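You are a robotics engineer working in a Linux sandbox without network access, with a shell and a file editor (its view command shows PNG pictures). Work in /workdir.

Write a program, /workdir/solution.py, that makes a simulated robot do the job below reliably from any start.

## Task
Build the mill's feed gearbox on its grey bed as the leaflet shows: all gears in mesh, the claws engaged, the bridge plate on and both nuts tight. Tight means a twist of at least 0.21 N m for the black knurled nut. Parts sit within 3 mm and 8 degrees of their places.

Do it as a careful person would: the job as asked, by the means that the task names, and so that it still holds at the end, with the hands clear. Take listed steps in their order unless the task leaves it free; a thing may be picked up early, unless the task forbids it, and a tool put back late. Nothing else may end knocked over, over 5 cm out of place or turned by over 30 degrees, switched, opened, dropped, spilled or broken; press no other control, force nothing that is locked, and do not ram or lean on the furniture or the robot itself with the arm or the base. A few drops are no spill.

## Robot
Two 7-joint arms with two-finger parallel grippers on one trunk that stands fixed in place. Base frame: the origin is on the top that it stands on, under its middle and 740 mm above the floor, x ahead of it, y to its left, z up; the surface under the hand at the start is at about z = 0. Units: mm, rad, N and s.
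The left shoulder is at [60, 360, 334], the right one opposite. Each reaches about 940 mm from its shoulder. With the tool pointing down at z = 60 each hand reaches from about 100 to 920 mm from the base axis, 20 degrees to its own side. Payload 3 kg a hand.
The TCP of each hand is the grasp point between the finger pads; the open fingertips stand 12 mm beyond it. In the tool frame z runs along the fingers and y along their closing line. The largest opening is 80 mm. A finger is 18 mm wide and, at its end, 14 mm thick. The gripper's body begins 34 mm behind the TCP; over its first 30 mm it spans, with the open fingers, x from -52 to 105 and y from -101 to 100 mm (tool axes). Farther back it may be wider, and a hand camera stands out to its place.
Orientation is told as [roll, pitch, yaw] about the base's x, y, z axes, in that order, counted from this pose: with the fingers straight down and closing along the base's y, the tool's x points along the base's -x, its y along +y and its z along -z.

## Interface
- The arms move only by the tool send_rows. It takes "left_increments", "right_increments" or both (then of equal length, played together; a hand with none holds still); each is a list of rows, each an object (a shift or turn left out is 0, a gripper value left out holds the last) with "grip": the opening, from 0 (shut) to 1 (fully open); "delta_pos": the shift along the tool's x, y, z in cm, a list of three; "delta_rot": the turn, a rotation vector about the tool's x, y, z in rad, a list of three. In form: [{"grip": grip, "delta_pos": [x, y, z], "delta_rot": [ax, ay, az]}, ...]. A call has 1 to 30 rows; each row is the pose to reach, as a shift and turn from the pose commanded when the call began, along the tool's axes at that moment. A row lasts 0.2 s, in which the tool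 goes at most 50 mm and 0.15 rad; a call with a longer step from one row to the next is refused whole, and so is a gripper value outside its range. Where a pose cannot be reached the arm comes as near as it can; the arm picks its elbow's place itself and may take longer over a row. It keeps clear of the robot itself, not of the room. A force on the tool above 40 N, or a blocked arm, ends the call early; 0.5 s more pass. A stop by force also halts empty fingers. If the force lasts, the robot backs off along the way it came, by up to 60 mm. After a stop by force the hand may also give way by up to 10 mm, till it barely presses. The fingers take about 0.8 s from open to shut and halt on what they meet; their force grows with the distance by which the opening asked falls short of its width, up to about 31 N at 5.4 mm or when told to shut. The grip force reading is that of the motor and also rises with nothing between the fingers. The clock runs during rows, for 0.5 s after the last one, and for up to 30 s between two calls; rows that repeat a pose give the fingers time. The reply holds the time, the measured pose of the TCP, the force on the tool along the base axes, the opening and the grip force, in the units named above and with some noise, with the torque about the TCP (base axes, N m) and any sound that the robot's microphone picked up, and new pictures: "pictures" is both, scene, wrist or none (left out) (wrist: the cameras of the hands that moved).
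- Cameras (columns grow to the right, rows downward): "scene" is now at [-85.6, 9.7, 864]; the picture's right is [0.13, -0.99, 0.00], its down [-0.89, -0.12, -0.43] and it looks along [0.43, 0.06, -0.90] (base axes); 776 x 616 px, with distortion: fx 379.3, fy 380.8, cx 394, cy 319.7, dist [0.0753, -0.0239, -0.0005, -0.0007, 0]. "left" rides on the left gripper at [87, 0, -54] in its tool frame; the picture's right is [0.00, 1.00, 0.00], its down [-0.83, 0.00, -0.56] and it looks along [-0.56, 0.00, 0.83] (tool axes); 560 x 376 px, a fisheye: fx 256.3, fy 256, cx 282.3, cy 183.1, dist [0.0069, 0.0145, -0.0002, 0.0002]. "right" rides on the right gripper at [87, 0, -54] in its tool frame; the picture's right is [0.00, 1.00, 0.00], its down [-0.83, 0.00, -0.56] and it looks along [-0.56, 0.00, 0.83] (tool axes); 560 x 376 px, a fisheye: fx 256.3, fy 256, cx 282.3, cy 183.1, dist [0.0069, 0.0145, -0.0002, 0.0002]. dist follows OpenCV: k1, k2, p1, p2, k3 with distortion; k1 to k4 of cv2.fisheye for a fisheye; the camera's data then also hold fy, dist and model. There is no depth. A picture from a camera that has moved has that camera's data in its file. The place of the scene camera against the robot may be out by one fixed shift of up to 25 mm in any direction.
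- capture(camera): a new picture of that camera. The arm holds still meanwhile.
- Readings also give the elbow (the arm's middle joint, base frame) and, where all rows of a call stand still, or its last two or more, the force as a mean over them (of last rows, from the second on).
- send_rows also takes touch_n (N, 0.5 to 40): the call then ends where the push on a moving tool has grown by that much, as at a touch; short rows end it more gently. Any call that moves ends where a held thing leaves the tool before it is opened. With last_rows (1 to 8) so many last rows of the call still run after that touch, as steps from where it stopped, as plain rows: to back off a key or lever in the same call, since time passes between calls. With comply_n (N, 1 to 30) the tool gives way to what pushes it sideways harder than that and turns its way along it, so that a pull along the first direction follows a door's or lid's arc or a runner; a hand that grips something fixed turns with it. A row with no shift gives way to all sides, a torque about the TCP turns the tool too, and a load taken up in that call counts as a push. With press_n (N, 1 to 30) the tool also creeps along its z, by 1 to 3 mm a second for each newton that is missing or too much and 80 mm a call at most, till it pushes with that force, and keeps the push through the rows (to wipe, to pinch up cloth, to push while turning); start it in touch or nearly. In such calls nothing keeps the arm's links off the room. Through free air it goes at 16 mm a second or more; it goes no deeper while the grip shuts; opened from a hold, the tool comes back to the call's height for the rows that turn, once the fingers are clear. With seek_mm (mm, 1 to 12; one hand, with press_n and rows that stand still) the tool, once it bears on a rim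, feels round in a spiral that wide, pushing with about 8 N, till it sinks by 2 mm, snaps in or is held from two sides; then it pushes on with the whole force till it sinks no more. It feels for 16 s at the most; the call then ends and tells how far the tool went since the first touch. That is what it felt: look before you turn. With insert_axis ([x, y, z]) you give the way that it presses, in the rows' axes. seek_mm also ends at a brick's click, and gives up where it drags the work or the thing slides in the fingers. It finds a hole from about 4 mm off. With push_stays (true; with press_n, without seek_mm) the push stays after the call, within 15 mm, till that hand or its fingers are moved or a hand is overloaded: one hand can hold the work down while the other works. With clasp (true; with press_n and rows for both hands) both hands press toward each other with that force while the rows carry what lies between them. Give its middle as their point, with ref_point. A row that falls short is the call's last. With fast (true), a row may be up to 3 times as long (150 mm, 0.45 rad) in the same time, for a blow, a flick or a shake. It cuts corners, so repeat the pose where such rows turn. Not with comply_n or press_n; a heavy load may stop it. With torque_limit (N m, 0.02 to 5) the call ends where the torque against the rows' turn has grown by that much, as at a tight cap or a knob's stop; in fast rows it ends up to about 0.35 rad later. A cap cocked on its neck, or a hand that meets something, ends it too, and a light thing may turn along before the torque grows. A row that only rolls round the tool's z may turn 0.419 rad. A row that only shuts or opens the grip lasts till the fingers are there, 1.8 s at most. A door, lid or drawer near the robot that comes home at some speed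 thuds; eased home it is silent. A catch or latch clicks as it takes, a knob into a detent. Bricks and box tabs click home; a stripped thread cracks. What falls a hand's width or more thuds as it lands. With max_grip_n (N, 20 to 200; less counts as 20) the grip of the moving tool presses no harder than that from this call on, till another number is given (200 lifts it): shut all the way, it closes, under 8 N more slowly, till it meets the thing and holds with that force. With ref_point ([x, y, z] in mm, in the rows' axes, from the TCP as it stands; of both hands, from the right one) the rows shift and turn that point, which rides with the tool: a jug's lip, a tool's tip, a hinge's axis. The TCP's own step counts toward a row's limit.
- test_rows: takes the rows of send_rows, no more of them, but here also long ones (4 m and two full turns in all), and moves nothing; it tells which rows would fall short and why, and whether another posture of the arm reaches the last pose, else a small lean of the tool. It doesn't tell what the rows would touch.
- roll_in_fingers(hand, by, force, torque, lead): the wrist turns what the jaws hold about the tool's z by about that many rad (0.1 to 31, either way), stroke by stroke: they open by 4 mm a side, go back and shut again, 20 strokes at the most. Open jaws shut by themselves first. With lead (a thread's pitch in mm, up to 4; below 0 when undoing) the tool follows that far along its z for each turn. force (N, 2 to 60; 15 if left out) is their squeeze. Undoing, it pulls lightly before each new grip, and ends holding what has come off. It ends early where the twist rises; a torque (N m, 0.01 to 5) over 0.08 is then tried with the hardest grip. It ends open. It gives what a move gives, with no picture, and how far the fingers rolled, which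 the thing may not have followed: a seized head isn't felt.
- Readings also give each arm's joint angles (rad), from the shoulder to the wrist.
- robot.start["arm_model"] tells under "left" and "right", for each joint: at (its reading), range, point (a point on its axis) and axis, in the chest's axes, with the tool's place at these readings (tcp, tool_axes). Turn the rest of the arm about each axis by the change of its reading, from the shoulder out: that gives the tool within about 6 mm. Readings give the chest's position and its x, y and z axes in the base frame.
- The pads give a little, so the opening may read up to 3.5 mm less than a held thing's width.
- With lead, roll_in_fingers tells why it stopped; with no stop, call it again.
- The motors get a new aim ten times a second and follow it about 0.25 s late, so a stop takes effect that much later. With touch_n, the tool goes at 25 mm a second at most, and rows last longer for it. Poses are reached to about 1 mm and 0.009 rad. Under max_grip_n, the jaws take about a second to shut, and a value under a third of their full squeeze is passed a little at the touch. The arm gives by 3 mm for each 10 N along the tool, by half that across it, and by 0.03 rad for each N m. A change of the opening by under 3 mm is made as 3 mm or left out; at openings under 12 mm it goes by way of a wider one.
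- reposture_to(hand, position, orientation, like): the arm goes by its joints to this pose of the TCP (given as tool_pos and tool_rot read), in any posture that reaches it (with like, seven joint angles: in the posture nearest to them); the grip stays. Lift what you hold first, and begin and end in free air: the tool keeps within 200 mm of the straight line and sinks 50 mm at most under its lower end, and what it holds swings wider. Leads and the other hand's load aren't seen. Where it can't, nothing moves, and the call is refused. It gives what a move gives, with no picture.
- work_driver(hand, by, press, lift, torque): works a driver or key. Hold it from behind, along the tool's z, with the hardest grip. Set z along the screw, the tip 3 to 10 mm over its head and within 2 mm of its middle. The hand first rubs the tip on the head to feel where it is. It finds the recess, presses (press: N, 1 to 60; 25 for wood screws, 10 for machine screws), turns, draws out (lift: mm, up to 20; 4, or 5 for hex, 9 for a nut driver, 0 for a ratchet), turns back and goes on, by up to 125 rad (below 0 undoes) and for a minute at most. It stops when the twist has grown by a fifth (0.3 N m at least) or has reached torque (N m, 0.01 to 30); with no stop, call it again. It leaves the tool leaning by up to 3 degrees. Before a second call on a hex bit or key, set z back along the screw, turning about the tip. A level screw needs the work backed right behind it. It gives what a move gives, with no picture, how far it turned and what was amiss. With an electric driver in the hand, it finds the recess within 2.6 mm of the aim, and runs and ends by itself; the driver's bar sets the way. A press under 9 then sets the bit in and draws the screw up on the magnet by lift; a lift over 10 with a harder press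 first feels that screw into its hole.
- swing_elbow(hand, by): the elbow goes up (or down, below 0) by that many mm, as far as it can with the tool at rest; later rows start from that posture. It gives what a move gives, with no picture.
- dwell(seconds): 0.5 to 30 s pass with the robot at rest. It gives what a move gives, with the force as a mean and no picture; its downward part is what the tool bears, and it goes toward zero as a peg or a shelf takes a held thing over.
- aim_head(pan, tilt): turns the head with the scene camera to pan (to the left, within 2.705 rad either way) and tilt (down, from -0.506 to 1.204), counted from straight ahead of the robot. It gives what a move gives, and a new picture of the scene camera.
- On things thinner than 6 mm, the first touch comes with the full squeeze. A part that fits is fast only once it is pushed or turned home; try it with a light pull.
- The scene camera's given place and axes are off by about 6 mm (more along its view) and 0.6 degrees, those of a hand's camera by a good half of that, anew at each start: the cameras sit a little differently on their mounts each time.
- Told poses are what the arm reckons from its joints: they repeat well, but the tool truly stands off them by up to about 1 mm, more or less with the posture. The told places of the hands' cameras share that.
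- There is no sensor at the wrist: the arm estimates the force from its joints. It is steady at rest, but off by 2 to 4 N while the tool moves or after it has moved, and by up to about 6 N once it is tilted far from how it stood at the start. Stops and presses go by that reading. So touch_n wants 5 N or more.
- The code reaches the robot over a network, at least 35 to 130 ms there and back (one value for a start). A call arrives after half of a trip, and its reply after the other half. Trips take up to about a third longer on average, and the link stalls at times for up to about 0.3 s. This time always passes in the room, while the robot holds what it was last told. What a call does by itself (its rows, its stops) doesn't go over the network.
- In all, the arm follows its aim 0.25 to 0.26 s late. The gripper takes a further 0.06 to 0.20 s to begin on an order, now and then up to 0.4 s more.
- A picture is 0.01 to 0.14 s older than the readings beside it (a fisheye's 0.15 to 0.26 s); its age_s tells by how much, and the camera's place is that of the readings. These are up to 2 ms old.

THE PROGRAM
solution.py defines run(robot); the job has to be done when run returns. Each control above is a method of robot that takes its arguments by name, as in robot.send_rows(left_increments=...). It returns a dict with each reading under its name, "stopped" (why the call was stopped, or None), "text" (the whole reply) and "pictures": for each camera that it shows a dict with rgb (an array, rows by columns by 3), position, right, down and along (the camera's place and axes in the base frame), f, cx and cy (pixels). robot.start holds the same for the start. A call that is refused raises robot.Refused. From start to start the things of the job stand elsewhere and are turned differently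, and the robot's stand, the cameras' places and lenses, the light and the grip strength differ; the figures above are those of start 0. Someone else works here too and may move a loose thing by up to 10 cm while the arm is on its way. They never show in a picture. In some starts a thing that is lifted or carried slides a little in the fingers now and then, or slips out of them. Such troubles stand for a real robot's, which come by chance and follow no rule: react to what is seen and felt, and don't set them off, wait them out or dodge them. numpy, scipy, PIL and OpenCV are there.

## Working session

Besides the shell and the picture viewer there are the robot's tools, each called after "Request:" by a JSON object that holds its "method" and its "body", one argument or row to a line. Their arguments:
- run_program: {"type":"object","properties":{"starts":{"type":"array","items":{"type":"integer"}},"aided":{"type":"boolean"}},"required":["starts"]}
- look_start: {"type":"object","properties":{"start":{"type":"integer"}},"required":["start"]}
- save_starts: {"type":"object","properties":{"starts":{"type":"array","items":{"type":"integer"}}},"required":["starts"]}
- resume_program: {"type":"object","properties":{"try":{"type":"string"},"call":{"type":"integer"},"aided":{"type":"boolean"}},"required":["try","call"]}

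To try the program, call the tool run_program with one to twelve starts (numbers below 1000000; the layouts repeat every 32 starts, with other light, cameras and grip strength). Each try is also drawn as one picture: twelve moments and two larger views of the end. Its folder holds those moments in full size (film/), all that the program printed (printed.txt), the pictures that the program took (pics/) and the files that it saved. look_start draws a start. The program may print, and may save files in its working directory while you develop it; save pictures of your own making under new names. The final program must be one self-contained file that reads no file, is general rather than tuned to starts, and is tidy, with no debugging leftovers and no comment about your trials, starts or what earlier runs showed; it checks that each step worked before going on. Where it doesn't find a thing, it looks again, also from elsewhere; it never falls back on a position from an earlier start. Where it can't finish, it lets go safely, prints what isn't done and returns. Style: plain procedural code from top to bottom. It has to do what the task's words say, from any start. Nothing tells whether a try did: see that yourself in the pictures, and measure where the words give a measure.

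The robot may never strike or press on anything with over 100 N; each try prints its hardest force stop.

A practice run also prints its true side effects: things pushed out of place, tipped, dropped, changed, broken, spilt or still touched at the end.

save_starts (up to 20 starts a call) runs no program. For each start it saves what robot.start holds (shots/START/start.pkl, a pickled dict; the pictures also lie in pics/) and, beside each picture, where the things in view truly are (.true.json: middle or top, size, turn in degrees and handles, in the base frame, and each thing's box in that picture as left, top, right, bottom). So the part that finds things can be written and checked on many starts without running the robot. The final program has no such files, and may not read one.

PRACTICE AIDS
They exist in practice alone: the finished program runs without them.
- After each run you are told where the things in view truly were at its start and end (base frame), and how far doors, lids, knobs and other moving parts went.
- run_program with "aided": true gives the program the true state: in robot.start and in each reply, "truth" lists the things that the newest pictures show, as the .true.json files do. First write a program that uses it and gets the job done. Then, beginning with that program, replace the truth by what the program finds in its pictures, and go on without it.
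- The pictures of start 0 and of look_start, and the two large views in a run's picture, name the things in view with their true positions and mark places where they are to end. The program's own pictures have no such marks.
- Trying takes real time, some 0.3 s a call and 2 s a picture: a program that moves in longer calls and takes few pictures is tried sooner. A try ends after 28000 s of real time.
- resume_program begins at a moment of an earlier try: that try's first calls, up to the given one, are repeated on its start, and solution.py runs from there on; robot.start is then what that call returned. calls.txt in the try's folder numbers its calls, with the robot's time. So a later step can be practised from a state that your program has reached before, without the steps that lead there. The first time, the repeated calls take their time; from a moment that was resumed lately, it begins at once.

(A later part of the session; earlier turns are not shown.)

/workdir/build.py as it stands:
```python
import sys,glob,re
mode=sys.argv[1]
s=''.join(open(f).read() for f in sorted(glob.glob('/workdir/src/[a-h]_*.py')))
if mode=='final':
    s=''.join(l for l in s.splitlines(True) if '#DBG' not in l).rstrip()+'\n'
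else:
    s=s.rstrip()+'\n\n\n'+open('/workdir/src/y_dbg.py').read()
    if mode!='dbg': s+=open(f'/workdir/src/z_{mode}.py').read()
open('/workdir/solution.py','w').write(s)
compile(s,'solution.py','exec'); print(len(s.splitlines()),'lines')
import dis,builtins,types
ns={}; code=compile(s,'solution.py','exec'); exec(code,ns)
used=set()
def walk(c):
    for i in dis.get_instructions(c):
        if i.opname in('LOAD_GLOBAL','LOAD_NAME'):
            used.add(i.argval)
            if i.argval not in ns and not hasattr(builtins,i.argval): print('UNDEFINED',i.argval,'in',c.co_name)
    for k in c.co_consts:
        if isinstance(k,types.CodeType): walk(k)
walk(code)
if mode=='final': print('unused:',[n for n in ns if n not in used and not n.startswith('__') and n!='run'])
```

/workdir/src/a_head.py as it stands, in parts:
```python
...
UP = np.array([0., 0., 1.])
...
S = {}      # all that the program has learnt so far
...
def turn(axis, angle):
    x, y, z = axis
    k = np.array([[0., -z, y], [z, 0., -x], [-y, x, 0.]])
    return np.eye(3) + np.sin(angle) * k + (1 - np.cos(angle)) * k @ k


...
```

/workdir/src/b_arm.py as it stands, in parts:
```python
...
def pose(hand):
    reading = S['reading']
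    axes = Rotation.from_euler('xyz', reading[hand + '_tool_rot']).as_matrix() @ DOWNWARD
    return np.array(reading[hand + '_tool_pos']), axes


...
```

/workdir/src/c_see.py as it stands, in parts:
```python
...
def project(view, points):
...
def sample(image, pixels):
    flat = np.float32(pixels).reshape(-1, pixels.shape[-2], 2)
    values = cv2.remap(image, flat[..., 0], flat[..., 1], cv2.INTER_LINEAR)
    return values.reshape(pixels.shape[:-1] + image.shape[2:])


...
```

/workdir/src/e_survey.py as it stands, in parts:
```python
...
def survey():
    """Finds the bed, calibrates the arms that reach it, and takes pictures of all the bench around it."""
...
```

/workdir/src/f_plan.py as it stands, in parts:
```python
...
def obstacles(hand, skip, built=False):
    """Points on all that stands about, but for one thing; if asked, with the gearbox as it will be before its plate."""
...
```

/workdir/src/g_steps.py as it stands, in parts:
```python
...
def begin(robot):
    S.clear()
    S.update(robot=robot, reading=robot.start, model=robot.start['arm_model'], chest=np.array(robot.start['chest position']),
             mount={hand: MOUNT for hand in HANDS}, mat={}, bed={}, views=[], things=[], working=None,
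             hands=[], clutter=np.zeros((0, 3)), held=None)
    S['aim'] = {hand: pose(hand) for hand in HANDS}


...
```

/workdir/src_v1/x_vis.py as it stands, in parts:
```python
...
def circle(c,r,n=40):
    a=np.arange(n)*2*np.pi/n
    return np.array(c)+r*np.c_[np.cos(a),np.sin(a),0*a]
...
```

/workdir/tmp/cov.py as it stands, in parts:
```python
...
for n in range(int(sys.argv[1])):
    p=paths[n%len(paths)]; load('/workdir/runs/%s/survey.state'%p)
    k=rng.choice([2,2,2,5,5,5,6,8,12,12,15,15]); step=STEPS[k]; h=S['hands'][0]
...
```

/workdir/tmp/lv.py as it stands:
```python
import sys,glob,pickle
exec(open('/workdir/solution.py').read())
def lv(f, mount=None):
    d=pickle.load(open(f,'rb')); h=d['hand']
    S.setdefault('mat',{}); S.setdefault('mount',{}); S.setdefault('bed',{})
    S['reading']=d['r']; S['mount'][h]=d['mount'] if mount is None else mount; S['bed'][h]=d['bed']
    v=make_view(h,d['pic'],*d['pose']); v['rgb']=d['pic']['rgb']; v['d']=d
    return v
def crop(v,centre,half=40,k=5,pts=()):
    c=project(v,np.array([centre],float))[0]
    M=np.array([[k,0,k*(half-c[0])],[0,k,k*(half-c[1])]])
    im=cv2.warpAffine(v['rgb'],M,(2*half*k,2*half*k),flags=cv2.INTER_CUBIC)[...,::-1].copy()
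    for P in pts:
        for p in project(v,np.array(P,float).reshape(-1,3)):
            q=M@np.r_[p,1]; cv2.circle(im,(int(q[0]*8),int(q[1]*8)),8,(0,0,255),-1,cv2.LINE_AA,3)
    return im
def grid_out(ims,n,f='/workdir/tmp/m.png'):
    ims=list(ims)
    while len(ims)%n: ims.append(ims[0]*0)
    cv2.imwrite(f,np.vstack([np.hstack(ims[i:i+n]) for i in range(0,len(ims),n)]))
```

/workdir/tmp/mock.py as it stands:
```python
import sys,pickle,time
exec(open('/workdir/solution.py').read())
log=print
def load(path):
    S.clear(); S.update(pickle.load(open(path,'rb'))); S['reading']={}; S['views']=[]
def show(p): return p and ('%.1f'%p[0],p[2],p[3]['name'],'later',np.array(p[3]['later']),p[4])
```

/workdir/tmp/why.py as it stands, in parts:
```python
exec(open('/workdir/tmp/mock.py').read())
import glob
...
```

```bash
cd /workdir && grep -n -B12 -A12 "PICK FAILED \[-0.09" runs/035_start77/log.txt | grep -v " try " | sed 's/  */ /g' | cut -c1-230; echo ......; grep -n -A32 "put down steel" runs/035_start77/log.txt | grep -v " try " | sed 's/  */ /g' | cut -c1-200; echo; grep -B3 -A3 "43 N" runs/035_start75/log.txt | sed 's/  */ /g'| cut -c1-260
```

```text
123- CANDIDATE 0 bush [148.86 243.7 0. ] 1.42 [147.46 244.2 23.5 ] lean 0.00 yaw 0.00 truly [([148.0, 244.0, 24.0], 0)]
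124-('bush', -52.5, 20.0) left (0.7, 0.0, 0.0, 30.0, -28) [147.46 244.2 0. ] lean 0.00 cost 16.7 True t 610.2
125- fit bush [148.56 243.2 0. ] moved [ 1.1 -1. 0. ] 0.00 score 0.82 truth 1.0
130- TOUCHED 0.0 [ 0.11 0.72 89.33] None
131- TOUCHED 0.9 [ 0.21 0.42 87.83] None
132- TOUCHED -0.9 [ 0.11 0.62 84.73] None
133- TOUCHED 1.8 [ 0.31 0.62 85.83] None
134- TOUCHED -1.8 [ 0.31 0.62 85.93] None
135: PICK FAILED [-0.09 0.52 89.93] None 29.7
136-('bush', -52.5, 20.0) left (0.85, 0.0, 0.0, 30.0, -32) [148.56 243.2 0. ] lean 0.00 cost 27.3 True t 657.6
137- fit bush [148.86 243.9 0. ] moved [0.3 0.7 0. ] 0.00 score 0.79 truth 0.9
142- grip left width 15.4 [0.2 0.36 0.32]
143- down [-0.23 0.32 20.21] [-2.4, 3.4, 2.8]
144-SAVE step6 t 693.6
145-('black gear', 52.5, 24.0) right (0.0, 0.0, 0.0, 38.0, 0) [ 346. -308.9 0. ] lean 0.00 cost 4.0 True t 693.6
146- gone brass gear [ 472. -486.9 0. ] 0.21 -> 0.39 [ 460. -476.9 0. ] err 1.0
147- fit black gear [ 345.3 -306.8 0. ] moved [-0.7 2.1 0. ] 0.00 score 0.74 truth 1.4
......
166: put down steel gear [499.65 137.45 0. ] yaw 0.00 lean 0.00 cost 7.6 z 0.0
167-('steel gear', 0.0, 24.0) left (0.0, 0.0, 0.0, 41.0, 0) [499.65 137.45 0. ] lean 0.00 cost 6.7 True t 775.8
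168- fit steel gear [500.35 139.85 0. ] moved [0.7 2.4 0. ] 0.00 score 0.60 truth 0.9
173- TOUCHED 0.0 [-0.05 -0.75 10.1 ] stopped in row 4 (left hand): the force on the tool changed by as much as was asked; the commanded pose now lies on the row's line, as far along as the tool got
174- TOUCHED 0.9 [ 0.55 0.05 10.4 ] stopped in row 3 (left hand): the force on the tool changed by as much as was asked; the commanded pose now lies on the row's line, as far along as the tool got
175- TOUCHED -0.9 [-0.65 0.25 9.5 ] stopped in row 3 (left hand): the force on the tool changed by as much as was asked; the commanded pose now lies on the row's line, as far along as the tool got
176- TOUCHED 1.8 [ 0.85 0.05 10.7 ] stopped in row 3 (left hand): the force on the tool changed by as much as was asked; the commanded pose now lies on the row's line, as far along as the tool got
177- TOUCHED -1.8 [-0.45 0.15 9.9 ] stopped in row 3 (left hand): the force on the tool changed by as much as was asked; the commanded pose now lies on the row's line, as far along as the tool got
178- PICK FAILED [-0.55 0.65 13.8 ] None 40.5
179-('steel gear', 0.0, 24.0) right (0.0, 0.0, 0.0, 41.0, 0) [500.35 139.85 0. ] lean 0.00 cost 22.6 True t 816.6
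180- fit steel gear [498.95 137.75 0. ] moved [-1.4 -2.1 0. ] 0.00 score 0.66 truth 1.6
185- TOUCHED 0.0 [-0.05 1.25 6.4 ] stopped in row 4 (right hand): the force on the tool changed by as much as was asked; the commanded pose now lies on the row's line, as far along as the tool got
186- TOUCHED 0.9 [-1.15 -0.25 4.9 ] stopped in row 4 (right hand): the force on the tool changed by as much as was asked; the commanded pose now lies on the row's line, as far along as the tool got
187- TOUCHED -0.9 [ 0.95 -0.25 9.1 ] stopped in row 4 (right hand): the force on the tool changed by as much as was asked; the commanded pose now lies on the row's line, as far along as the tool got
188- TOUCHED 1.8 [-1.85 0.25 4. ] stopped in row 4 (right hand): the force on the tool changed by as much as was asked; the commanded pose now lies on the row's line, as far along as the tool got
189- TOUCHED -1.8 [ 2.15 0.05 10. ] stopped in row 4 (right hand): the force on the tool changed by as much as was asked; the commanded pose now lies on the row's line, as far along as the tool got
190- PICK FAILED [ 1.95 -0.15 13.4 ] None 40.9
191-('steel gear', 0.0, 24.0) left (0.2, 0.0, 0.0, 41.0, -5) [498.95 137.75 0. ] lean 0.00 cost 39.2 True t 858.2
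192- fit steel gear [500.55 140.15 0. ] moved [1.6 2.4 0. ] 0.00 score 0.57 truth 1.3
197- STOP send_rows stopped in row 1 (left hand): the force on the tool passed its limit at 40 N (the readings are from after the stop); the commanded pose is now the mea [array([ 144.3, -852. , 380. 
198- TOUCHED 0.0 [-0.25 -0.75 11.05] stopped in row 4 (left hand): the force on the tool changed by as much as was asked; the commanded pose now lies on the row's line, as far along as the tool got

 try lean 0.00 yaw 0.00 floor 20 [275.3 162.48 58. ] filled 0.02 [0.32 0.37] [0.02 0.05] spread 6.8 => -0.05
 try lean 1.57 yaw 2.36 floor 20 [243.3 199.78 25. ] filled 0.04 [0.46 0.3 ] [0.13 0. ] spread 2.7 => 0.07
 CANDIDATE 1 axle [267. 186.58 0. ] 0.10 [267.5 157.28 48. ] lean 0.00 yaw 0.00 truly [([245.0, 306.0, 58.0], 0)]
 STOP reposture_to stopped (left hand): the force on the tool passed its limit at 43 N (the readings are from after the stop); the commanded pose is now the measured one [array([ 145.1, -853.1, 380.2]), array([648.4, 473.3, 183.2])]
 STOP reposture_to stopped (left hand): the force on the tool passed its limit at 40 N (the readings are from after the stop); the commanded pose is now the measured one [array([ 145.1, -853. , 380.3]), array([635.8, 477.1, 206. ])]
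 STOP reposture_to stopped (left hand): the force on the tool passed its limit at 40 N (the readings are from after the stop); the commanded pose is now the measured one [array([ 145.4, -853.2, 380.3]), array([636. , 477. , 205.2])]
 IN STAND -40.0 [0.0]
```

```bash
cd /workdir && sed -n '150,166p;198,215p' runs/035_start77/log.txt | grep -v " try " | sed 's/  */ /g' | cut -c1-200; cat > tmp/v1.py <<'E'
exec(open('/workdir/tmp/lv.py').read())
ims=[]
for f in sorted(glob.glob('runs/035_start77/v*_steel.pkl')):
    v=lv(f); print(f,[(t['centre'],t['tilt'],t['foot_top_z']) for t in v['d']['truth'] if t['name']=='steel gear']); 
    if 'low' in f: ims.append(v['rgb'][...,::-1])
grid_out(ims[:4],2)
E
python3 tmp/v1.py
```

```text
 grip right width 24.6 [0.1 0.2 0.1]
 down [ 0.33 0.11 23.6 ] stopped in row 7 ( [0.4, 0.5, 2.3]
SAVE step7 t 734.4
('steel gear', 0.0, 24.0) right (0.85, 0.0, 0.0, 88.0, -10) [ 208. -396.9 0. ] lean 0.00 cost 25.4 False t 734.4
 fit steel gear [ 207.7 -397.4 0. ] moved [-0.3 -0.5 0. ] 0.00 score 0.54 truth 0.7
 grip right width 74.4 [ 0.34 0.24 -0.38]
 refused right [ 486.7 -413.5 260.1] [343.96 -37.28 260. ] [-0.84 0.33 0.69 1.93 0.03 1.77 0.31] [-0.1 -0.71 1.17 2.96 -0.03 -0.1 -2.2 ] it found no way there; nothing moved
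 STOP reposture_to stopped (right hand): the arm was blocked (hand on something outside); the commanded pose is now the measured one [array([ 513.7, -366. , 218.7]), array([145.1, 852.7, 380. ])]
 refused right [ 489.8 -365.1 260.3] [343.27 -36.68 260. ] [-0.21 0.28 0.18 1.91 0.03 1.81 0.1 ] [-0.26 -0.38 1.36 2.45 -0.51 1.09 -1. ] it found no way there; nothing moved
 down [-0.35 0.1 -1.91] stopped in row 23 [0.4, 1.2, -1.8]
 put down steel gear [499.65 137.45 0. ] yaw 0.00 lean 0.00 cost 7.6 z 0.0
 TOUCHED 0.0 [-0.25 -0.75 11.05] stopped in row 4 (left hand): the force on the tool changed by as much as was asked; the commanded pose now lies on the row's line, as far along as the tool got
 TOUCHED 0.9 [ 1.95 -0.15 9.15] stopped in row 3 (left hand): the force on the tool changed by as much as was asked; the commanded pose now lies on the row's line, as far along as the tool got
 TOUCHED -0.9 [-1.15 -0.95 3.75] stopped in row 4 (left hand): the force on the tool changed by as much as was asked; the commanded pose now lies on the row's line, as far along as the tool got
 TOUCHED 1.8 [1.45 0.55 7.65] stopped in row 4 (left hand): the force on the tool changed by as much as was asked; the commanded pose now lies on the row's line, as far along as the tool got
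 grip left width 27.5 [-2.25 -0.25 0.75]
LET FALL steel gear from 90
DROPPED steel gear [507.33 129.75 88.54] 903.2 None
 CANDIDATE 0 steel gear [507.33 129.75 0. ] 1.03 [505.43 129.95 11.5 ] lean 0.00 yaw 0.00 truly [([506.0, 129.0, 12.0], 0)]
('steel gear', 0.0, 24.0) left (0.0, 0.0, 0.0, 41.0, 0) [505.43 129.95 0. ] lean 0.00 cost 6.8 True t 921.5
 fit steel gear [505.63 130.05 0. ] moved [0.2 0.1 0. ] 0.00 score 0.55 truth 1.1
runs/035_start77/v072_high_steel.pkl [([208.0, -398.0, 12.0], 0, [0.0, 23.0])]
runs/035_start77/v073_low_steel.pkl [([208.0, -398.0, 12.0], 0, [0.0, 23.0])]
runs/035_start77/v074_high_steel.pkl [([500.0, 139.0, 12.0], 0, [0.0, 23.0])]
runs/035_start77/v075_low_steel.pkl [([500.0, 139.0, 12.0], 0, [0.0, 23.0])]
runs/035_start77/v076_high_steel.pkl [([500.0, 139.0, 12.0], 0, [0.0, 23.0])]
runs/035_start77/v077_low_steel.pkl [([500.0, 139.0, 12.0], 0, [0.0, 23.0])]
runs/035_start77/v078_high_steel.pkl [([500.0, 139.0, 12.0], 0, [0.0, 23.0])]
runs/035_start77/v079_low_steel.pkl [([500.0, 139.0, 12.0], 0, [0.0, 23.0])]
runs/035_start77/v080_close_steel.pkl [([506.0, 129.0, 12.0], 0, [0.0, 23.0])]
runs/035_start77/v081_close_steel.pkl [([506.0, 129.0, 12.0], 0, [0.0, 23.0])]
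runs/035_start77/v082_high_steel.pkl [([506.0, 129.0, 12.0], 0, [0.0, 23.0])]
runs/035_start77/v083_low_steel.pkl [([506.0, 129.0, 12.0], 0, [0.0, 23.0])]
```

View /workdir/tmp/m.png

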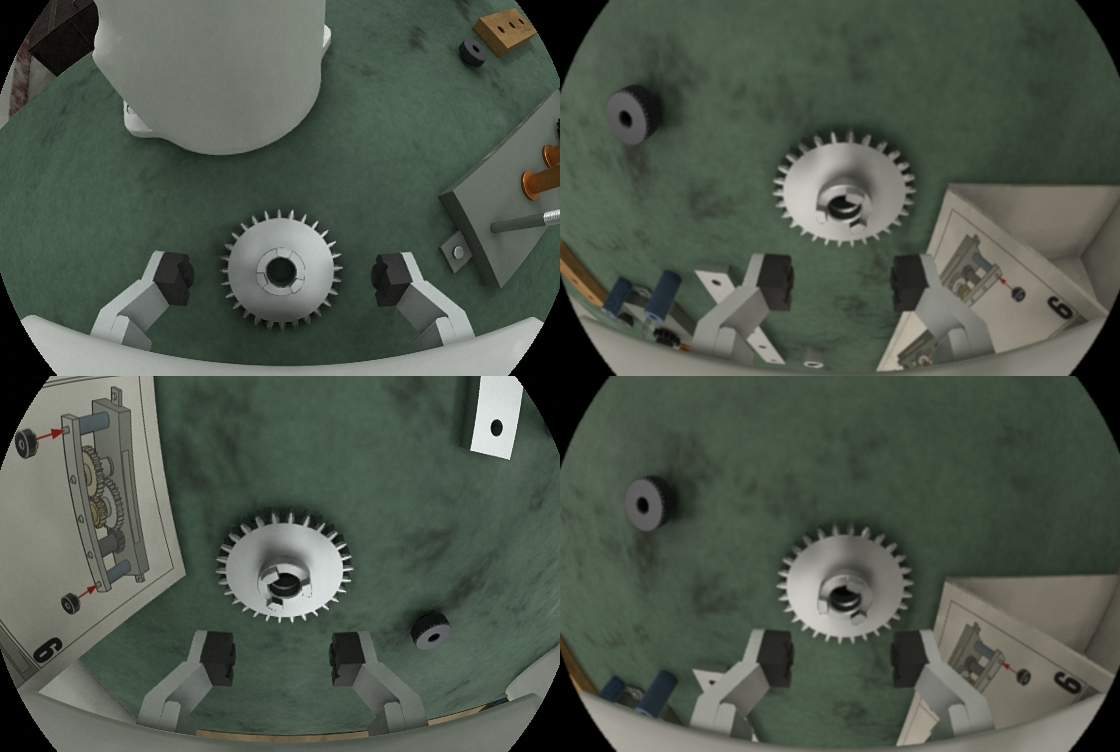

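```bash
cd /workdir && cat > tmp/hm2.py <<'E'
exec(open('/workdir/tmp/mock.py').read())
import glob
ims=[]
for d in sys.argv[1:]:
    load('/workdir/runs/%s/survey.state'%d)
    im=np.full((420,760,3),255,np.uint8); cy=S['bed']['left'][1]
    def px(p): return (int(380-(p[1]-cy)*.55),int(410-p[0]*.55))
    P=obstacles('right',None); P=P[np.argsort(P[:,2])]
    for p in P:
        col=cv2.applyColorMap(np.uint8([[min(p[2],255)]]),cv2.COLORMAP_JET)[0,0]
        cv2.circle(im,px(p),2,[int(x) for x in col],-1)
    T={}
    for f in glob.glob('/workdir/runs/%s/v0[0-3]*.pkl'%d):
        for t in pickle.load(open(f,'rb'))['truth'] or []:
            if 'leaflet' in t['name']: T[t['name']]=t
    for t in T.values():
        print(d,{k:v for k,v in t.items() if k!='box'})
        c=np.array(t['centre']); R=turn(UP,np.radians(t['yaw']))
        q=[px(c+R@(a*t['size'][0]/2,b*t['size'][1]/2,0)) for a,b in ((1,1),(1,-1),(-1,-1),(-1,1))]
        cv2.polylines(im,[np.int32(q)],True,(0,0,0),1)
    cv2.putText(im,d,(3,14),0,.5,(0,0,0)); ims.append(im)
while len(ims)%2: ims.append(ims[0]*0)
cv2.imwrite('/workdir/tmp/m.png',np.vstack([np.hstack(ims[i:i+2]) for i in range(0,len(ims),2)]))
E
python3 tmp/hm2.py 035_start77 035_start75 035_start76 034_start72
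```

```text
035_start75 {'name': 'gearbox leaflet', 'centre': [587.0, 173.0, 133.0], 'size': [420.0, 193.0, 265.0], 'yaw': -96.0, 'tilt': 0, 'foot_top_z': [0.0, 265.0]}
035_start76 {'name': 'gearbox leaflet', 'centre': [607.0, 188.0, 133.0], 'size': [420.0, 193.0, 265.0], 'yaw': -91.0, 'tilt': 0, 'foot_top_z': [0.0, 265.0]}
035_start76 {'name': 'handwheel leaflet', 'centre': [631.0, -430.0, 133.0], 'size': [420.0, 193.0, 265.0], 'yaw': -90.0, 'tilt': 0, 'foot_top_z': [0.0, 265.0]}
```

View /workdir/tmp/m.png

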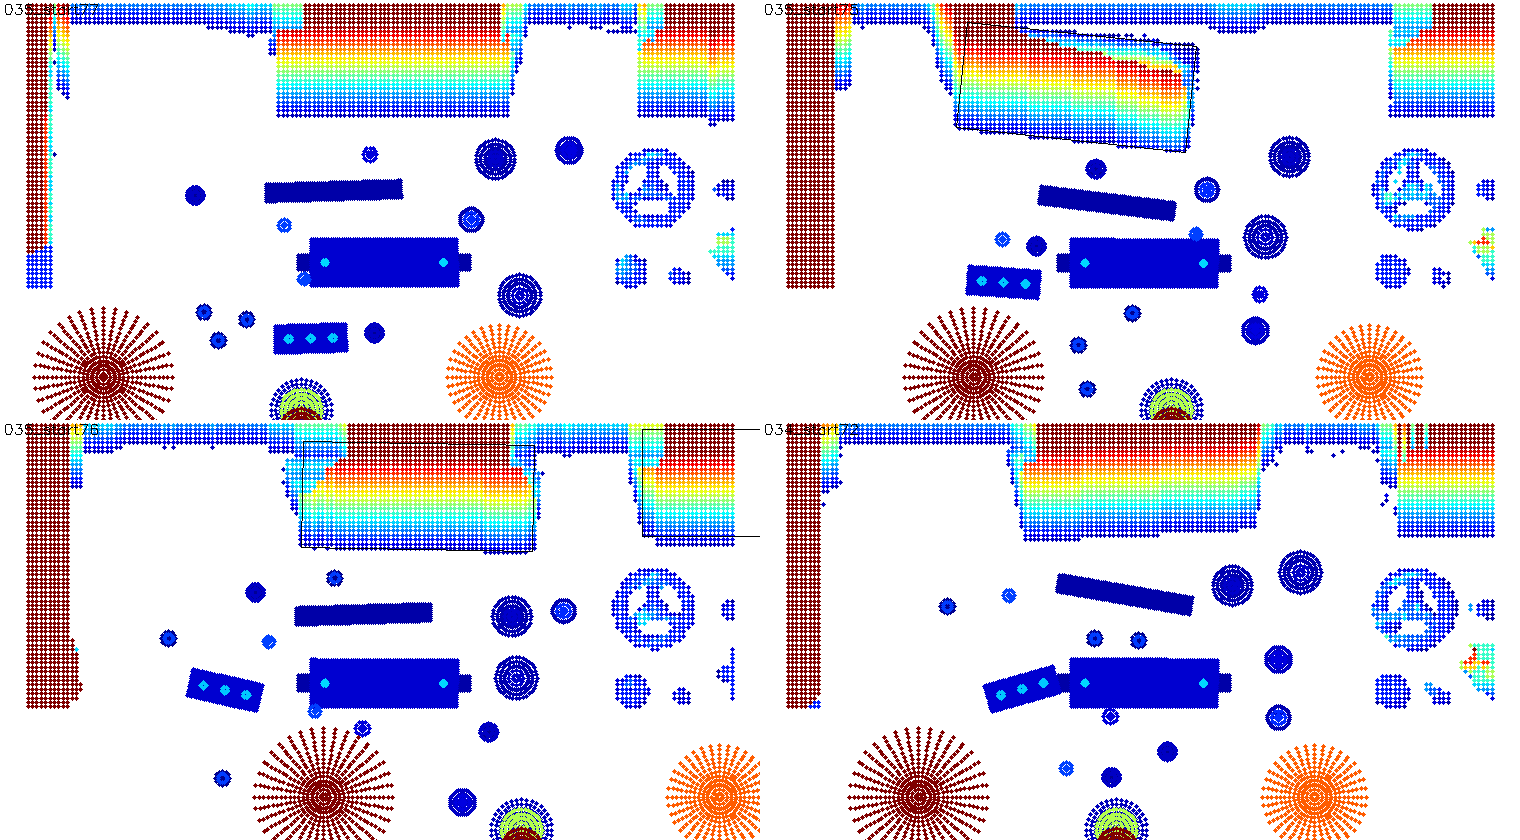

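```bash
cd /workdir && cat > tmp/lf.py <<'E'
import glob,pickle,sys,numpy as np
for d in sys.argv[1:]:
    last={}
    for f in sorted(glob.glob(d+'/v*.pkl')):
        x=pickle.load(open(f,'rb'))
        for t in x['truth'] or []:
            if any(k in t['name'] for k in ('leaflet','stand','handwheel','dial')):
                c=(t['centre'],t['yaw'])
                if t['name'] not in last or np.abs(np.subtract(last[t['name']][0],c[0])).max()>2: print(f[5:],round(x['r']['t']),t['name'],c); last[t['name']]=c
E
python3 tmp/lf.py runs/035_start77; grep -n -E "^(7[3-7][0-9]|[0-9]+ +7[3-7][0-9])" runs/035_start77/calls.txt | head -3; head -3 runs/035_start77/calls.txt | cut -c1-200
```

```text
497:497 731.7 s send_rows
498:498 733.2 s send_rows
499:499 734.4 s send_rows
1 3.7 s reposture_to
2 5.3 s reposture_to
3 6.2 s send_rows
```

```bash
cd /workdir && sed -n '499,535p' runs/035_start77/calls.txt | tr '\n' ';'; python3 - <<'E'
import glob,pickle
for f in sorted(glob.glob('/workdir/runs/035_start77/v*.pkl'))[::12]:
    x=pickle.load(open(f,'rb')); print(f[-22:],round(x['r']['t']),len(x['truth']),sorted({t['name'] for t in x['truth']})[-3:])
E
cat > tmp/v1.py <<'E'
exec(open('/workdir/tmp/lv.py').read())
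ims=[]
for f in sorted(glob.glob('runs/035_start77/v*.pkl')):
    v=lv(f); p=np.array([[557.,143,0],[557,-277,0],[533,44,0],[533,-383,0]])
    if (sample(v['open'],project(v,p))[[0,2]].min()>.9 or sample(v['open'],project(v,p))[[1,3]].min()>.9 ) and v['d']['r']['t']>100:
        im=v['rgb'][...,::-1].copy()
        for q,c in zip(project(v,p),[(0,0,255)]*2+[(255,0,0)]*2): cv2.circle(im,np.int32(q),5,c,2)
        cv2.putText(im,'%d'%v['d']['r']['t'],(60,30),0,.9,(0,255,255),2); ims.append(cv2.resize(im,None,fx=.55,fy=.55))
print(len(ims))
grid_out(ims[::max(1,len(ims)//20)][:25],5)
E
python3 tmp/v1.py
```

```text
499 734.4 s send_rows;500 735.6 s send_rows;501 739.9 s reposture_to;502 739.9 s test_rows;503 741.3 s send_rows;504 743.3 s send_rows;505 744.3 s send_rows;506 745.5 s send_rows;507 746.5 s send_rows;508 747.5 s send_rows;509 748.3 s send_rows;510 750.3 s send_rows;511 751.9 s send_rows;512 753.2 s send_rows;513 754.6 s send_rows;514 756.4 s reposture_to;515 759.3 s reposture_to;516 760.6 s reposture_to;517 764.5 s reposture_to;518 764.5 s test_rows;519 765.4 s send_rows;520 766.9 s send_rows;521 772.6 s send_rows;522 774.4 s send_rows;523 775.8 s send_rows;524 776.9 s send_rows;525 781.2 s reposture_to;526 784.7 s reposture_to;527 786.1 s reposture_to;528 787.6 s reposture_to;529 791.3 s reposture_to;530 792.6 s reposture_to;531 792.6 s test_rows;532 793.4 s send_rows;533 795.0 s send_rows;534 796.0 s send_rows;535 797.6 s send_rows;035_start77/v000_v.pkl 6 16 ['short spacer', 'steel axle', 'steel gear']
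035_start77/v012_v.pkl 56 16 ['short spacer', 'steel axle', 'steel gear']
035_start77/v024_v.pkl 114 16 ['short spacer', 'steel axle', 'steel gear']
77/v036_close_axle.pkl 216 16 ['short spacer', 'steel axle', 'steel gear']
t77/v048_high_axle.pkl 362 16 ['short spacer', 'steel axle', 'steel gear']
t77/v060_high_bush.pkl 492 16 ['short spacer', 'steel axle', 'steel gear']
77/v072_high_steel.pkl 744 16 ['short spacer', 'steel axle', 'steel gear']
77/v084_high_space.pkl 961 16 ['short spacer', 'steel axle', 'steel gear']
7/v096_close_brass.pkl 1117 16 ['short spacer', 'steel axle', 'steel gear']
/v108_search_plate.pkl 1295 16 ['short spacer', 'steel axle', 'steel gear']
art77/v120_low_nut.pkl 1672 16 ['short spacer', 'steel axle', 'steel gear']
41
```

View /workdir/tmp/m.png

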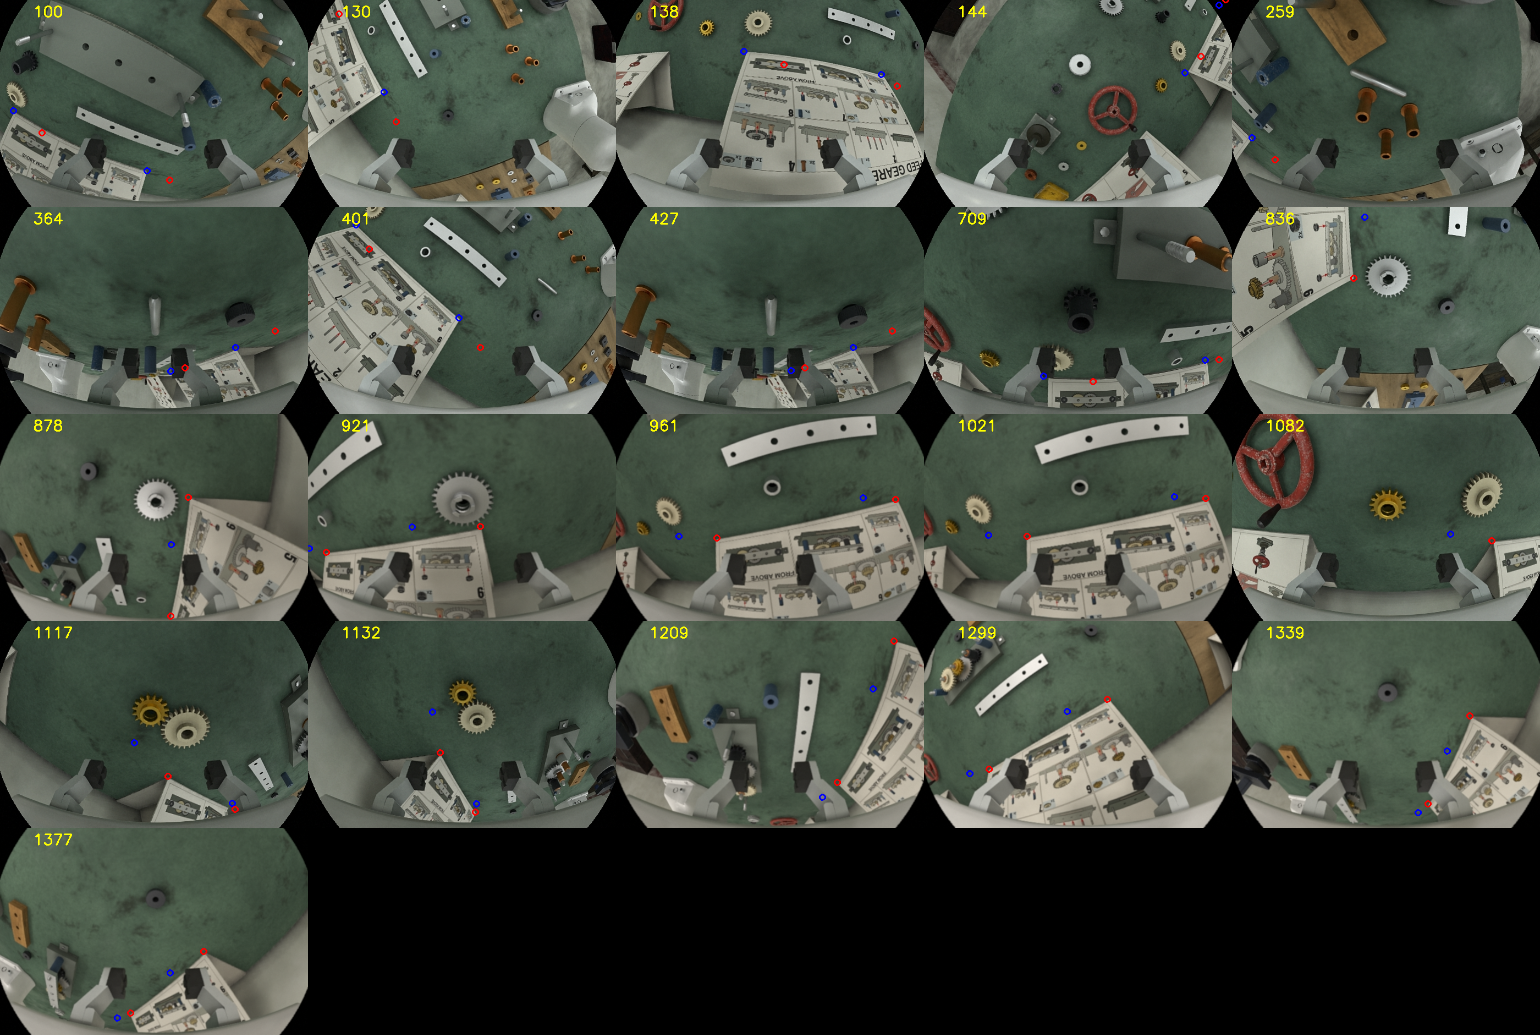

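```bash
cd /workdir && ls runs/035_start77/film; sed -n '510,518p' runs/035_start77/calls.txt; cat > src/z_peek.py <<'E'
def run(robot):
    begin(robot)
    r = robot.capture(camera='scene')
    cv2.imwrite('peek.png', r['pictures']['scene']['rgb'][..., ::-1])
    print(r['t'], pose('right')[0], [(t['name'], t['centre'], t['yaw']) for t in r.get('truth', []) if 'leaflet' in t['name']])
E
python3 build.py peek
```

```text
00_0s.png
01_44s.png
02_91s.png
03_184s.png
04_286s.png
05_447s.png
06_617s.png
07_773s.png
08_951s.png
09_1299s.png
10_1607s.png
11_1915s.png
510 750.3 s send_rows
511 751.9 s send_rows
512 753.2 s send_rows
513 754.6 s send_rows
514 756.4 s reposture_to
515 759.3 s reposture_to
516 760.6 s reposture_to
517 764.5 s reposture_to
518 764.5 s test_rows
1594 lines
```

Request:
{"method": "resume_program", "body": {
  "try": "035_start77",
  "call": 514,
  "aided": true
}}

```text
start 77: the program crashed; ended at 756 s after 1 calls; force stops 0; side effects: fg big is still touched; picture: runs/036_start77/film.png
truly, at the start (base frame, mm): steel axle middle [127.0, 25.0, 44.0], turned -89.0 degrees; flanged bush middle [124.0, 151.0, 24.0], turned 63.0 degrees; steel axle middle [128.0, -15.0, 44.0], turned -89.0 degrees; flanged bush middle [162.0, 101.0, 24.0], turned 50.0 degrees; steel axle middle [129.0, -55.0, 44.0], turned -89.0 degrees; flanged bush middle [178.0, 178.0, 24.0], turned 109.0 degrees; black gear middle [346.0, -308.0, 21.0], turned 125.0 degrees; steel gear middle [208.0, -398.0, 12.0], turned -99.0 degrees; brass gear middle [473.0, -487.0, 12.0], turned 62.0 degrees; short spacer middle [464.0, -124.0, 12.0], turned 50.0 degrees; cream gear middle [457.0, -353.0, 9.0], turned 153.0 degrees; blue pillar middle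 [238.0, -5.0, 24.0], turned 109.0 degrees; blue pillar middle [335.0, 31.0, 24.0], turned 177.0 degrees; bridge plate middle [398.0, -59.0, 5.0], turned -89.0 degrees; black knurled nut middle [389.0, 192.0, 9.0], turned -47.0 degrees; black knurled nut middle [139.0, -133.0, 9.0], turned -87.0 degrees
truly, at the end (base frame, mm): steel axle middle [267.0, -195.0, 43.0], turned -89.0 degrees; flanged bush middle [267.0, -195.0, 44.0], turned 123.0 degrees; steel axle middle [267.0, -142.0, 43.0], turned -11.0 degrees; flanged bush middle [267.0, -89.0, 44.0], turned 64.0 degrees; steel axle middle [267.0, -90.0, 43.0], turned -119.0 degrees; flanged bush middle [267.0, -142.0, 44.0], turned 124.0 degrees; black gear middle [267.0, -89.0, 45.0], turned -160.0 degrees; steel gear middle [484.0, -413.0, 256.0], turned -92.0 degrees; brass gear middle [473.0, -487.0, 12.0], turned 62.0 degrees; short spacer middle [464.0, -124.0, 12.0], turned 50.0 degrees; cream gear middle [457.0, -353.0, 9.0], turned 153.0 degrees; blue pillar middle [238.0, -5.0, 24.0], turned 109.0 degrees; blue pillar middle [335.0, 31.0, 24.0], turned 177.0 degrees; bridge plate middle [398.0, -59.0, 5.0], turned -89.0 degrees; black knurled nut middle [389.0, 192.0, 9.0], turned -47.0 degrees; black knurled nut middle [139.0, -133.0, 9.0], turned -87.0 degrees
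Traceback (most recent call last):
  File "solution.py", line 1594, in run
    print(r['t'], pose('right')[0], [(t['name'], t['centre'], t['yaw']) for t in r.get('truth', []) if 'leaflet' in t['name']])
          ~^^^^^
KeyError: 't'
```

```bash
cd /workdir && sed -i "s/print(r\['t'\], /print(/" src/z_peek.py && python3 build.py peek
```

```text
1594 lines
```

Request:
{"method": "resume_program", "body": {
  "try": "035_start77",
  "call": 515,
  "aided": true
}}

```text
start 77: the program ran to its end; ended at 759 s after 1 calls; force stops 0; side effects: fg big is still touched; picture: runs/037_start77/film.png
truly, at the start (base frame, mm): steel axle middle [127.0, 25.0, 44.0], turned -89.0 degrees; flanged bush middle [124.0, 151.0, 24.0], turned 63.0 degrees; steel axle middle [128.0, -15.0, 44.0], turned -89.0 degrees; flanged bush middle [162.0, 101.0, 24.0], turned 50.0 degrees; steel axle middle [129.0, -55.0, 44.0], turned -89.0 degrees; flanged bush middle [178.0, 178.0, 24.0], turned 109.0 degrees; black gear middle [346.0, -308.0, 21.0], turned 125.0 degrees; steel gear middle [208.0, -398.0, 12.0], turned -99.0 degrees; brass gear middle [473.0, -487.0, 12.0], turned 62.0 degrees; short spacer middle [464.0, -124.0, 12.0], turned 50.0 degrees; cream gear middle [457.0, -353.0, 9.0], turned 153.0 degrees; blue pillar middle [238.0, -5.0, 24.0], turned 109.0 degrees; blue pillar middle [335.0, 31.0, 24.0], turned 177.0 degrees; bridge plate middle [398.0, -59.0, 5.0], turned -89.0 degrees; black knurled nut middle [389.0, 192.0, 9.0], turned -47.0 degrees; black knurled nut middle [139.0, -133.0, 9.0], turned -87.0 degrees
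truly, at the end (base frame, mm): steel axle middle [267.0, -195.0, 43.0], turned -89.0 degrees; flanged bush middle [267.0, -195.0, 44.0], turned 123.0 degrees; steel axle middle [267.0, -142.0, 43.0], turned -11.0 degrees; flanged bush middle [267.0, -89.0, 44.0], turned 64.0 degrees; steel axle middle [267.0, -90.0, 43.0], turned -119.0 degrees; flanged bush middle [267.0, -142.0, 44.0], turned 124.0 degrees; black gear middle [267.0, -89.0, 45.0], turned -160.0 degrees; steel gear middle [522.0, -368.0, 217.0], turned -76.0 degrees; brass gear middle [473.0, -487.0, 12.0], turned 62.0 degrees; short spacer middle [464.0, -124.0, 12.0], turned 50.0 degrees; cream gear middle [457.0, -353.0, 9.0], turned 153.0 degrees; blue pillar middle [238.0, -5.0, 24.0], turned 109.0 degrees; blue pillar middle [335.0, 31.0, 24.0], turned 177.0 degrees; bridge plate middle [398.0, -59.0, 5.0], turned -89.0 degrees; black knurled nut middle [389.0, 192.0, 9.0], turned -47.0 degrees; black knurled nut middle [139.0, -133.0, 9.0], turned -87.0 degrees
[ 525.5 -367.8  221.1] []
```

```bash
cd /workdir && python3 -c "
import cv2,numpy as np
a=[cv2.imread(f) for f in ('runs/036_start77/peek.png','runs/037_start77/peek.png')]
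cv2.imwrite('tmp/m.png',np.hstack(a))"
```

```text
(no output)
```

View /workdir/tmp/m.png

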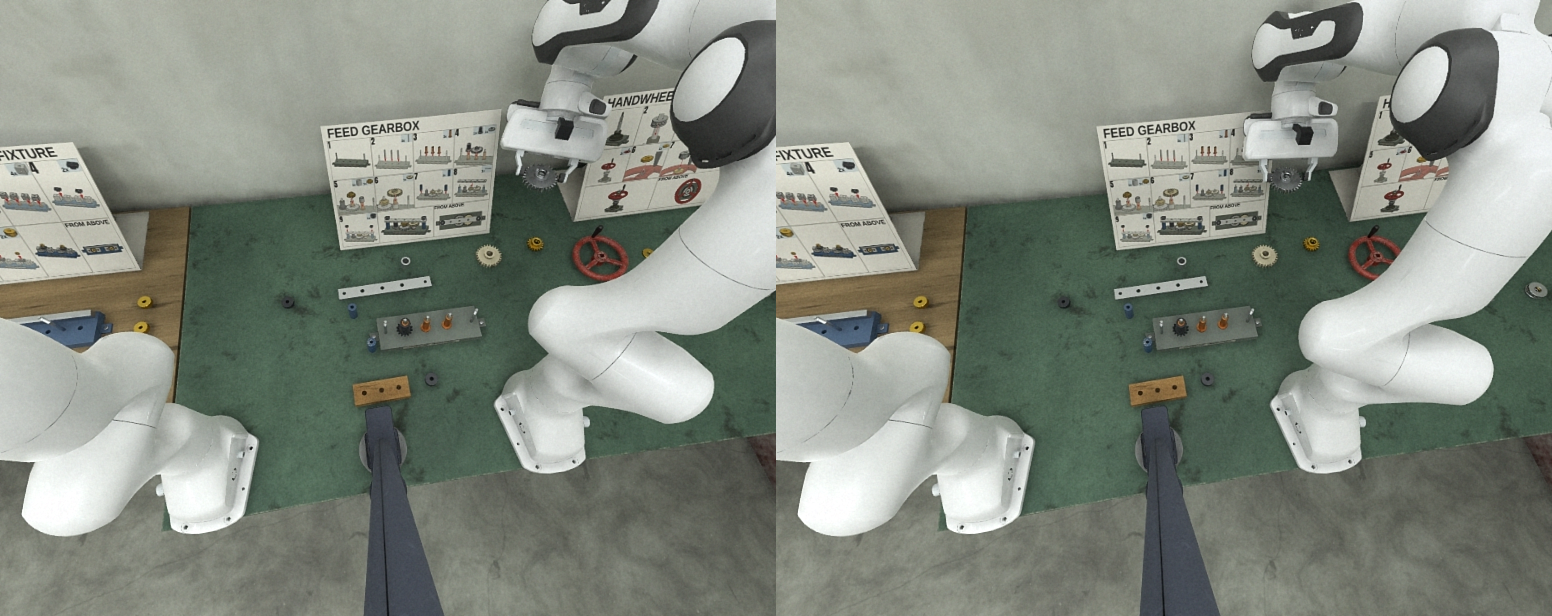

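Request:
{"method": "resume_program", "body": {
  "try": "035_start77",
  "call": 517,
  "aided": true
}}

```text
start 77: the program ran to its end; ended at 764 s after 1 calls; force stops 0; side effects: fg big is still touched; picture: runs/038_start77/film.png
truly, at the start (base frame, mm): steel axle middle [127.0, 25.0, 44.0], turned -89.0 degrees; flanged bush middle [124.0, 151.0, 24.0], turned 63.0 degrees; steel axle middle [128.0, -15.0, 44.0], turned -89.0 degrees; flanged bush middle [162.0, 101.0, 24.0], turned 50.0 degrees; steel axle middle [129.0, -55.0, 44.0], turned -89.0 degrees; flanged bush middle [178.0, 178.0, 24.0], turned 109.0 degrees; black gear middle [346.0, -308.0, 21.0], turned 125.0 degrees; steel gear middle [208.0, -398.0, 12.0], turned -99.0 degrees; brass gear middle [473.0, -487.0, 12.0], turned 62.0 degrees; short spacer middle [464.0, -124.0, 12.0], turned 50.0 degrees; cream gear middle [457.0, -353.0, 9.0], turned 153.0 degrees; blue pillar middle [238.0, -5.0, 24.0], turned 109.0 degrees; blue pillar middle [335.0, 31.0, 24.0], turned 177.0 degrees; bridge plate middle [398.0, -59.0, 5.0], turned -89.0 degrees; black knurled nut middle [389.0, 192.0, 9.0], turned -47.0 degrees; black knurled nut middle [139.0, -133.0, 9.0], turned -87.0 degrees
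truly, at the end (base frame, mm): steel axle middle [267.0, -195.0, 43.0], turned -89.0 degrees; flanged bush middle [267.0, -195.0, 44.0], turned 123.0 degrees; steel axle middle [267.0, -142.0, 43.0], turned -11.0 degrees; flanged bush middle [267.0, -89.0, 44.0], turned 64.0 degrees; steel axle middle [267.0, -90.0, 43.0], turned -119.0 degrees; flanged bush middle [267.0, -142.0, 44.0], turned 124.0 degrees; black gear middle [267.0, -89.0, 45.0], turned -160.0 degrees; steel gear middle [499.0, 139.0, 186.0], turned 66.0 degrees; brass gear middle [473.0, -487.0, 12.0], turned 62.0 degrees; short spacer middle [464.0, -124.0, 12.0], turned 50.0 degrees; cream gear middle [457.0, -353.0, 9.0], turned 153.0 degrees; blue pillar middle [238.0, -5.0, 24.0], turned 109.0 degrees; blue pillar middle [335.0, 31.0, 24.0], turned 177.0 degrees; bridge plate middle [398.0, -59.0, 5.0], turned -89.0 degrees; black knurled nut middle [389.0, 192.0, 9.0], turned -47.0 degrees; black knurled nut middle [139.0, -133.0, 9.0], turned -87.0 degrees
[497.6 140.3 195.3] []
```

```bash
cd /workdir && python3 -c "
import cv2,numpy as np
a=[cv2.imread(f)[:400,100:700] for f in ('runs/037_start77/peek.png','runs/038_start77/peek.png')]
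cv2.imwrite('tmp/m.png',np.hstack(a))"
```

```text
(no output)
```

View /workdir/tmp/m.png

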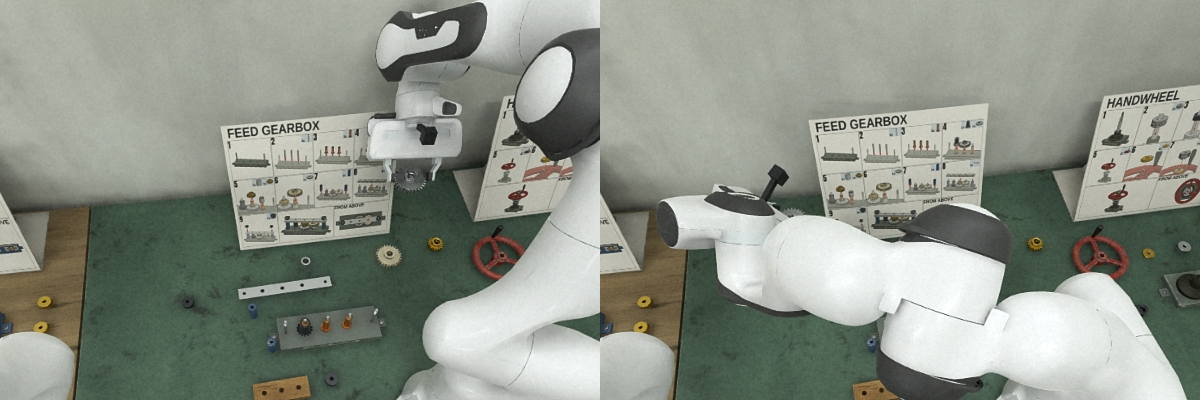

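```bash
cd /workdir && grep -n -A12 "def fk" src/x_kin.py | head -30; python3 - <<'E'
import pickle
s=pickle.load(open('/workdir/runs/035_start77/survey.state','rb'))
print(s['model']['right']); print(len(s['clutter']))
E
```

```text
{'at': [-0.2131, -0.18919, 0.00419, 2.44346, 0.00262, 0.89012, -0.20979], 'range': [[-2.86234, 2.86234], [-1.72788, 1.72788], [-2.86234, 2.86234], [0.10472, 3.03687], [-2.86234, 2.86234], [-0.57596, 3.12414], [-3.64774, 2.07694]], 'point': [[60.0, -360.0, 0.0], [60.0, -360.0, 0.0], [1.9, -347.4, 310.4], [81.2, -364.2, 325.9], [423.4, -437.0, 147.4], [423.4, -437.0, 147.4], [509.2, -455.2, 40.1]], 'axis': [[0.0, 0.0, 1.0], [0.2115, 0.9774, 0.0], [-0.1837, 0.0398, 0.9822], [0.2075, 0.9782, -0.0008], [0.7584, -0.1614, -0.6315], [0.2091, 0.9779, 0.0013], [-0.0025, 0.0018, -1.0]], 'slides': [False, False, False, False, False, False, False], 'tcp': [508.9, -455.0, -59.9], 'tool_axes': [[-1.0, 0.0009, 0.0025], [0.0009, 1.0, 0.0018], [-0.0025, 0.0018, -1.0]]}
22154
```

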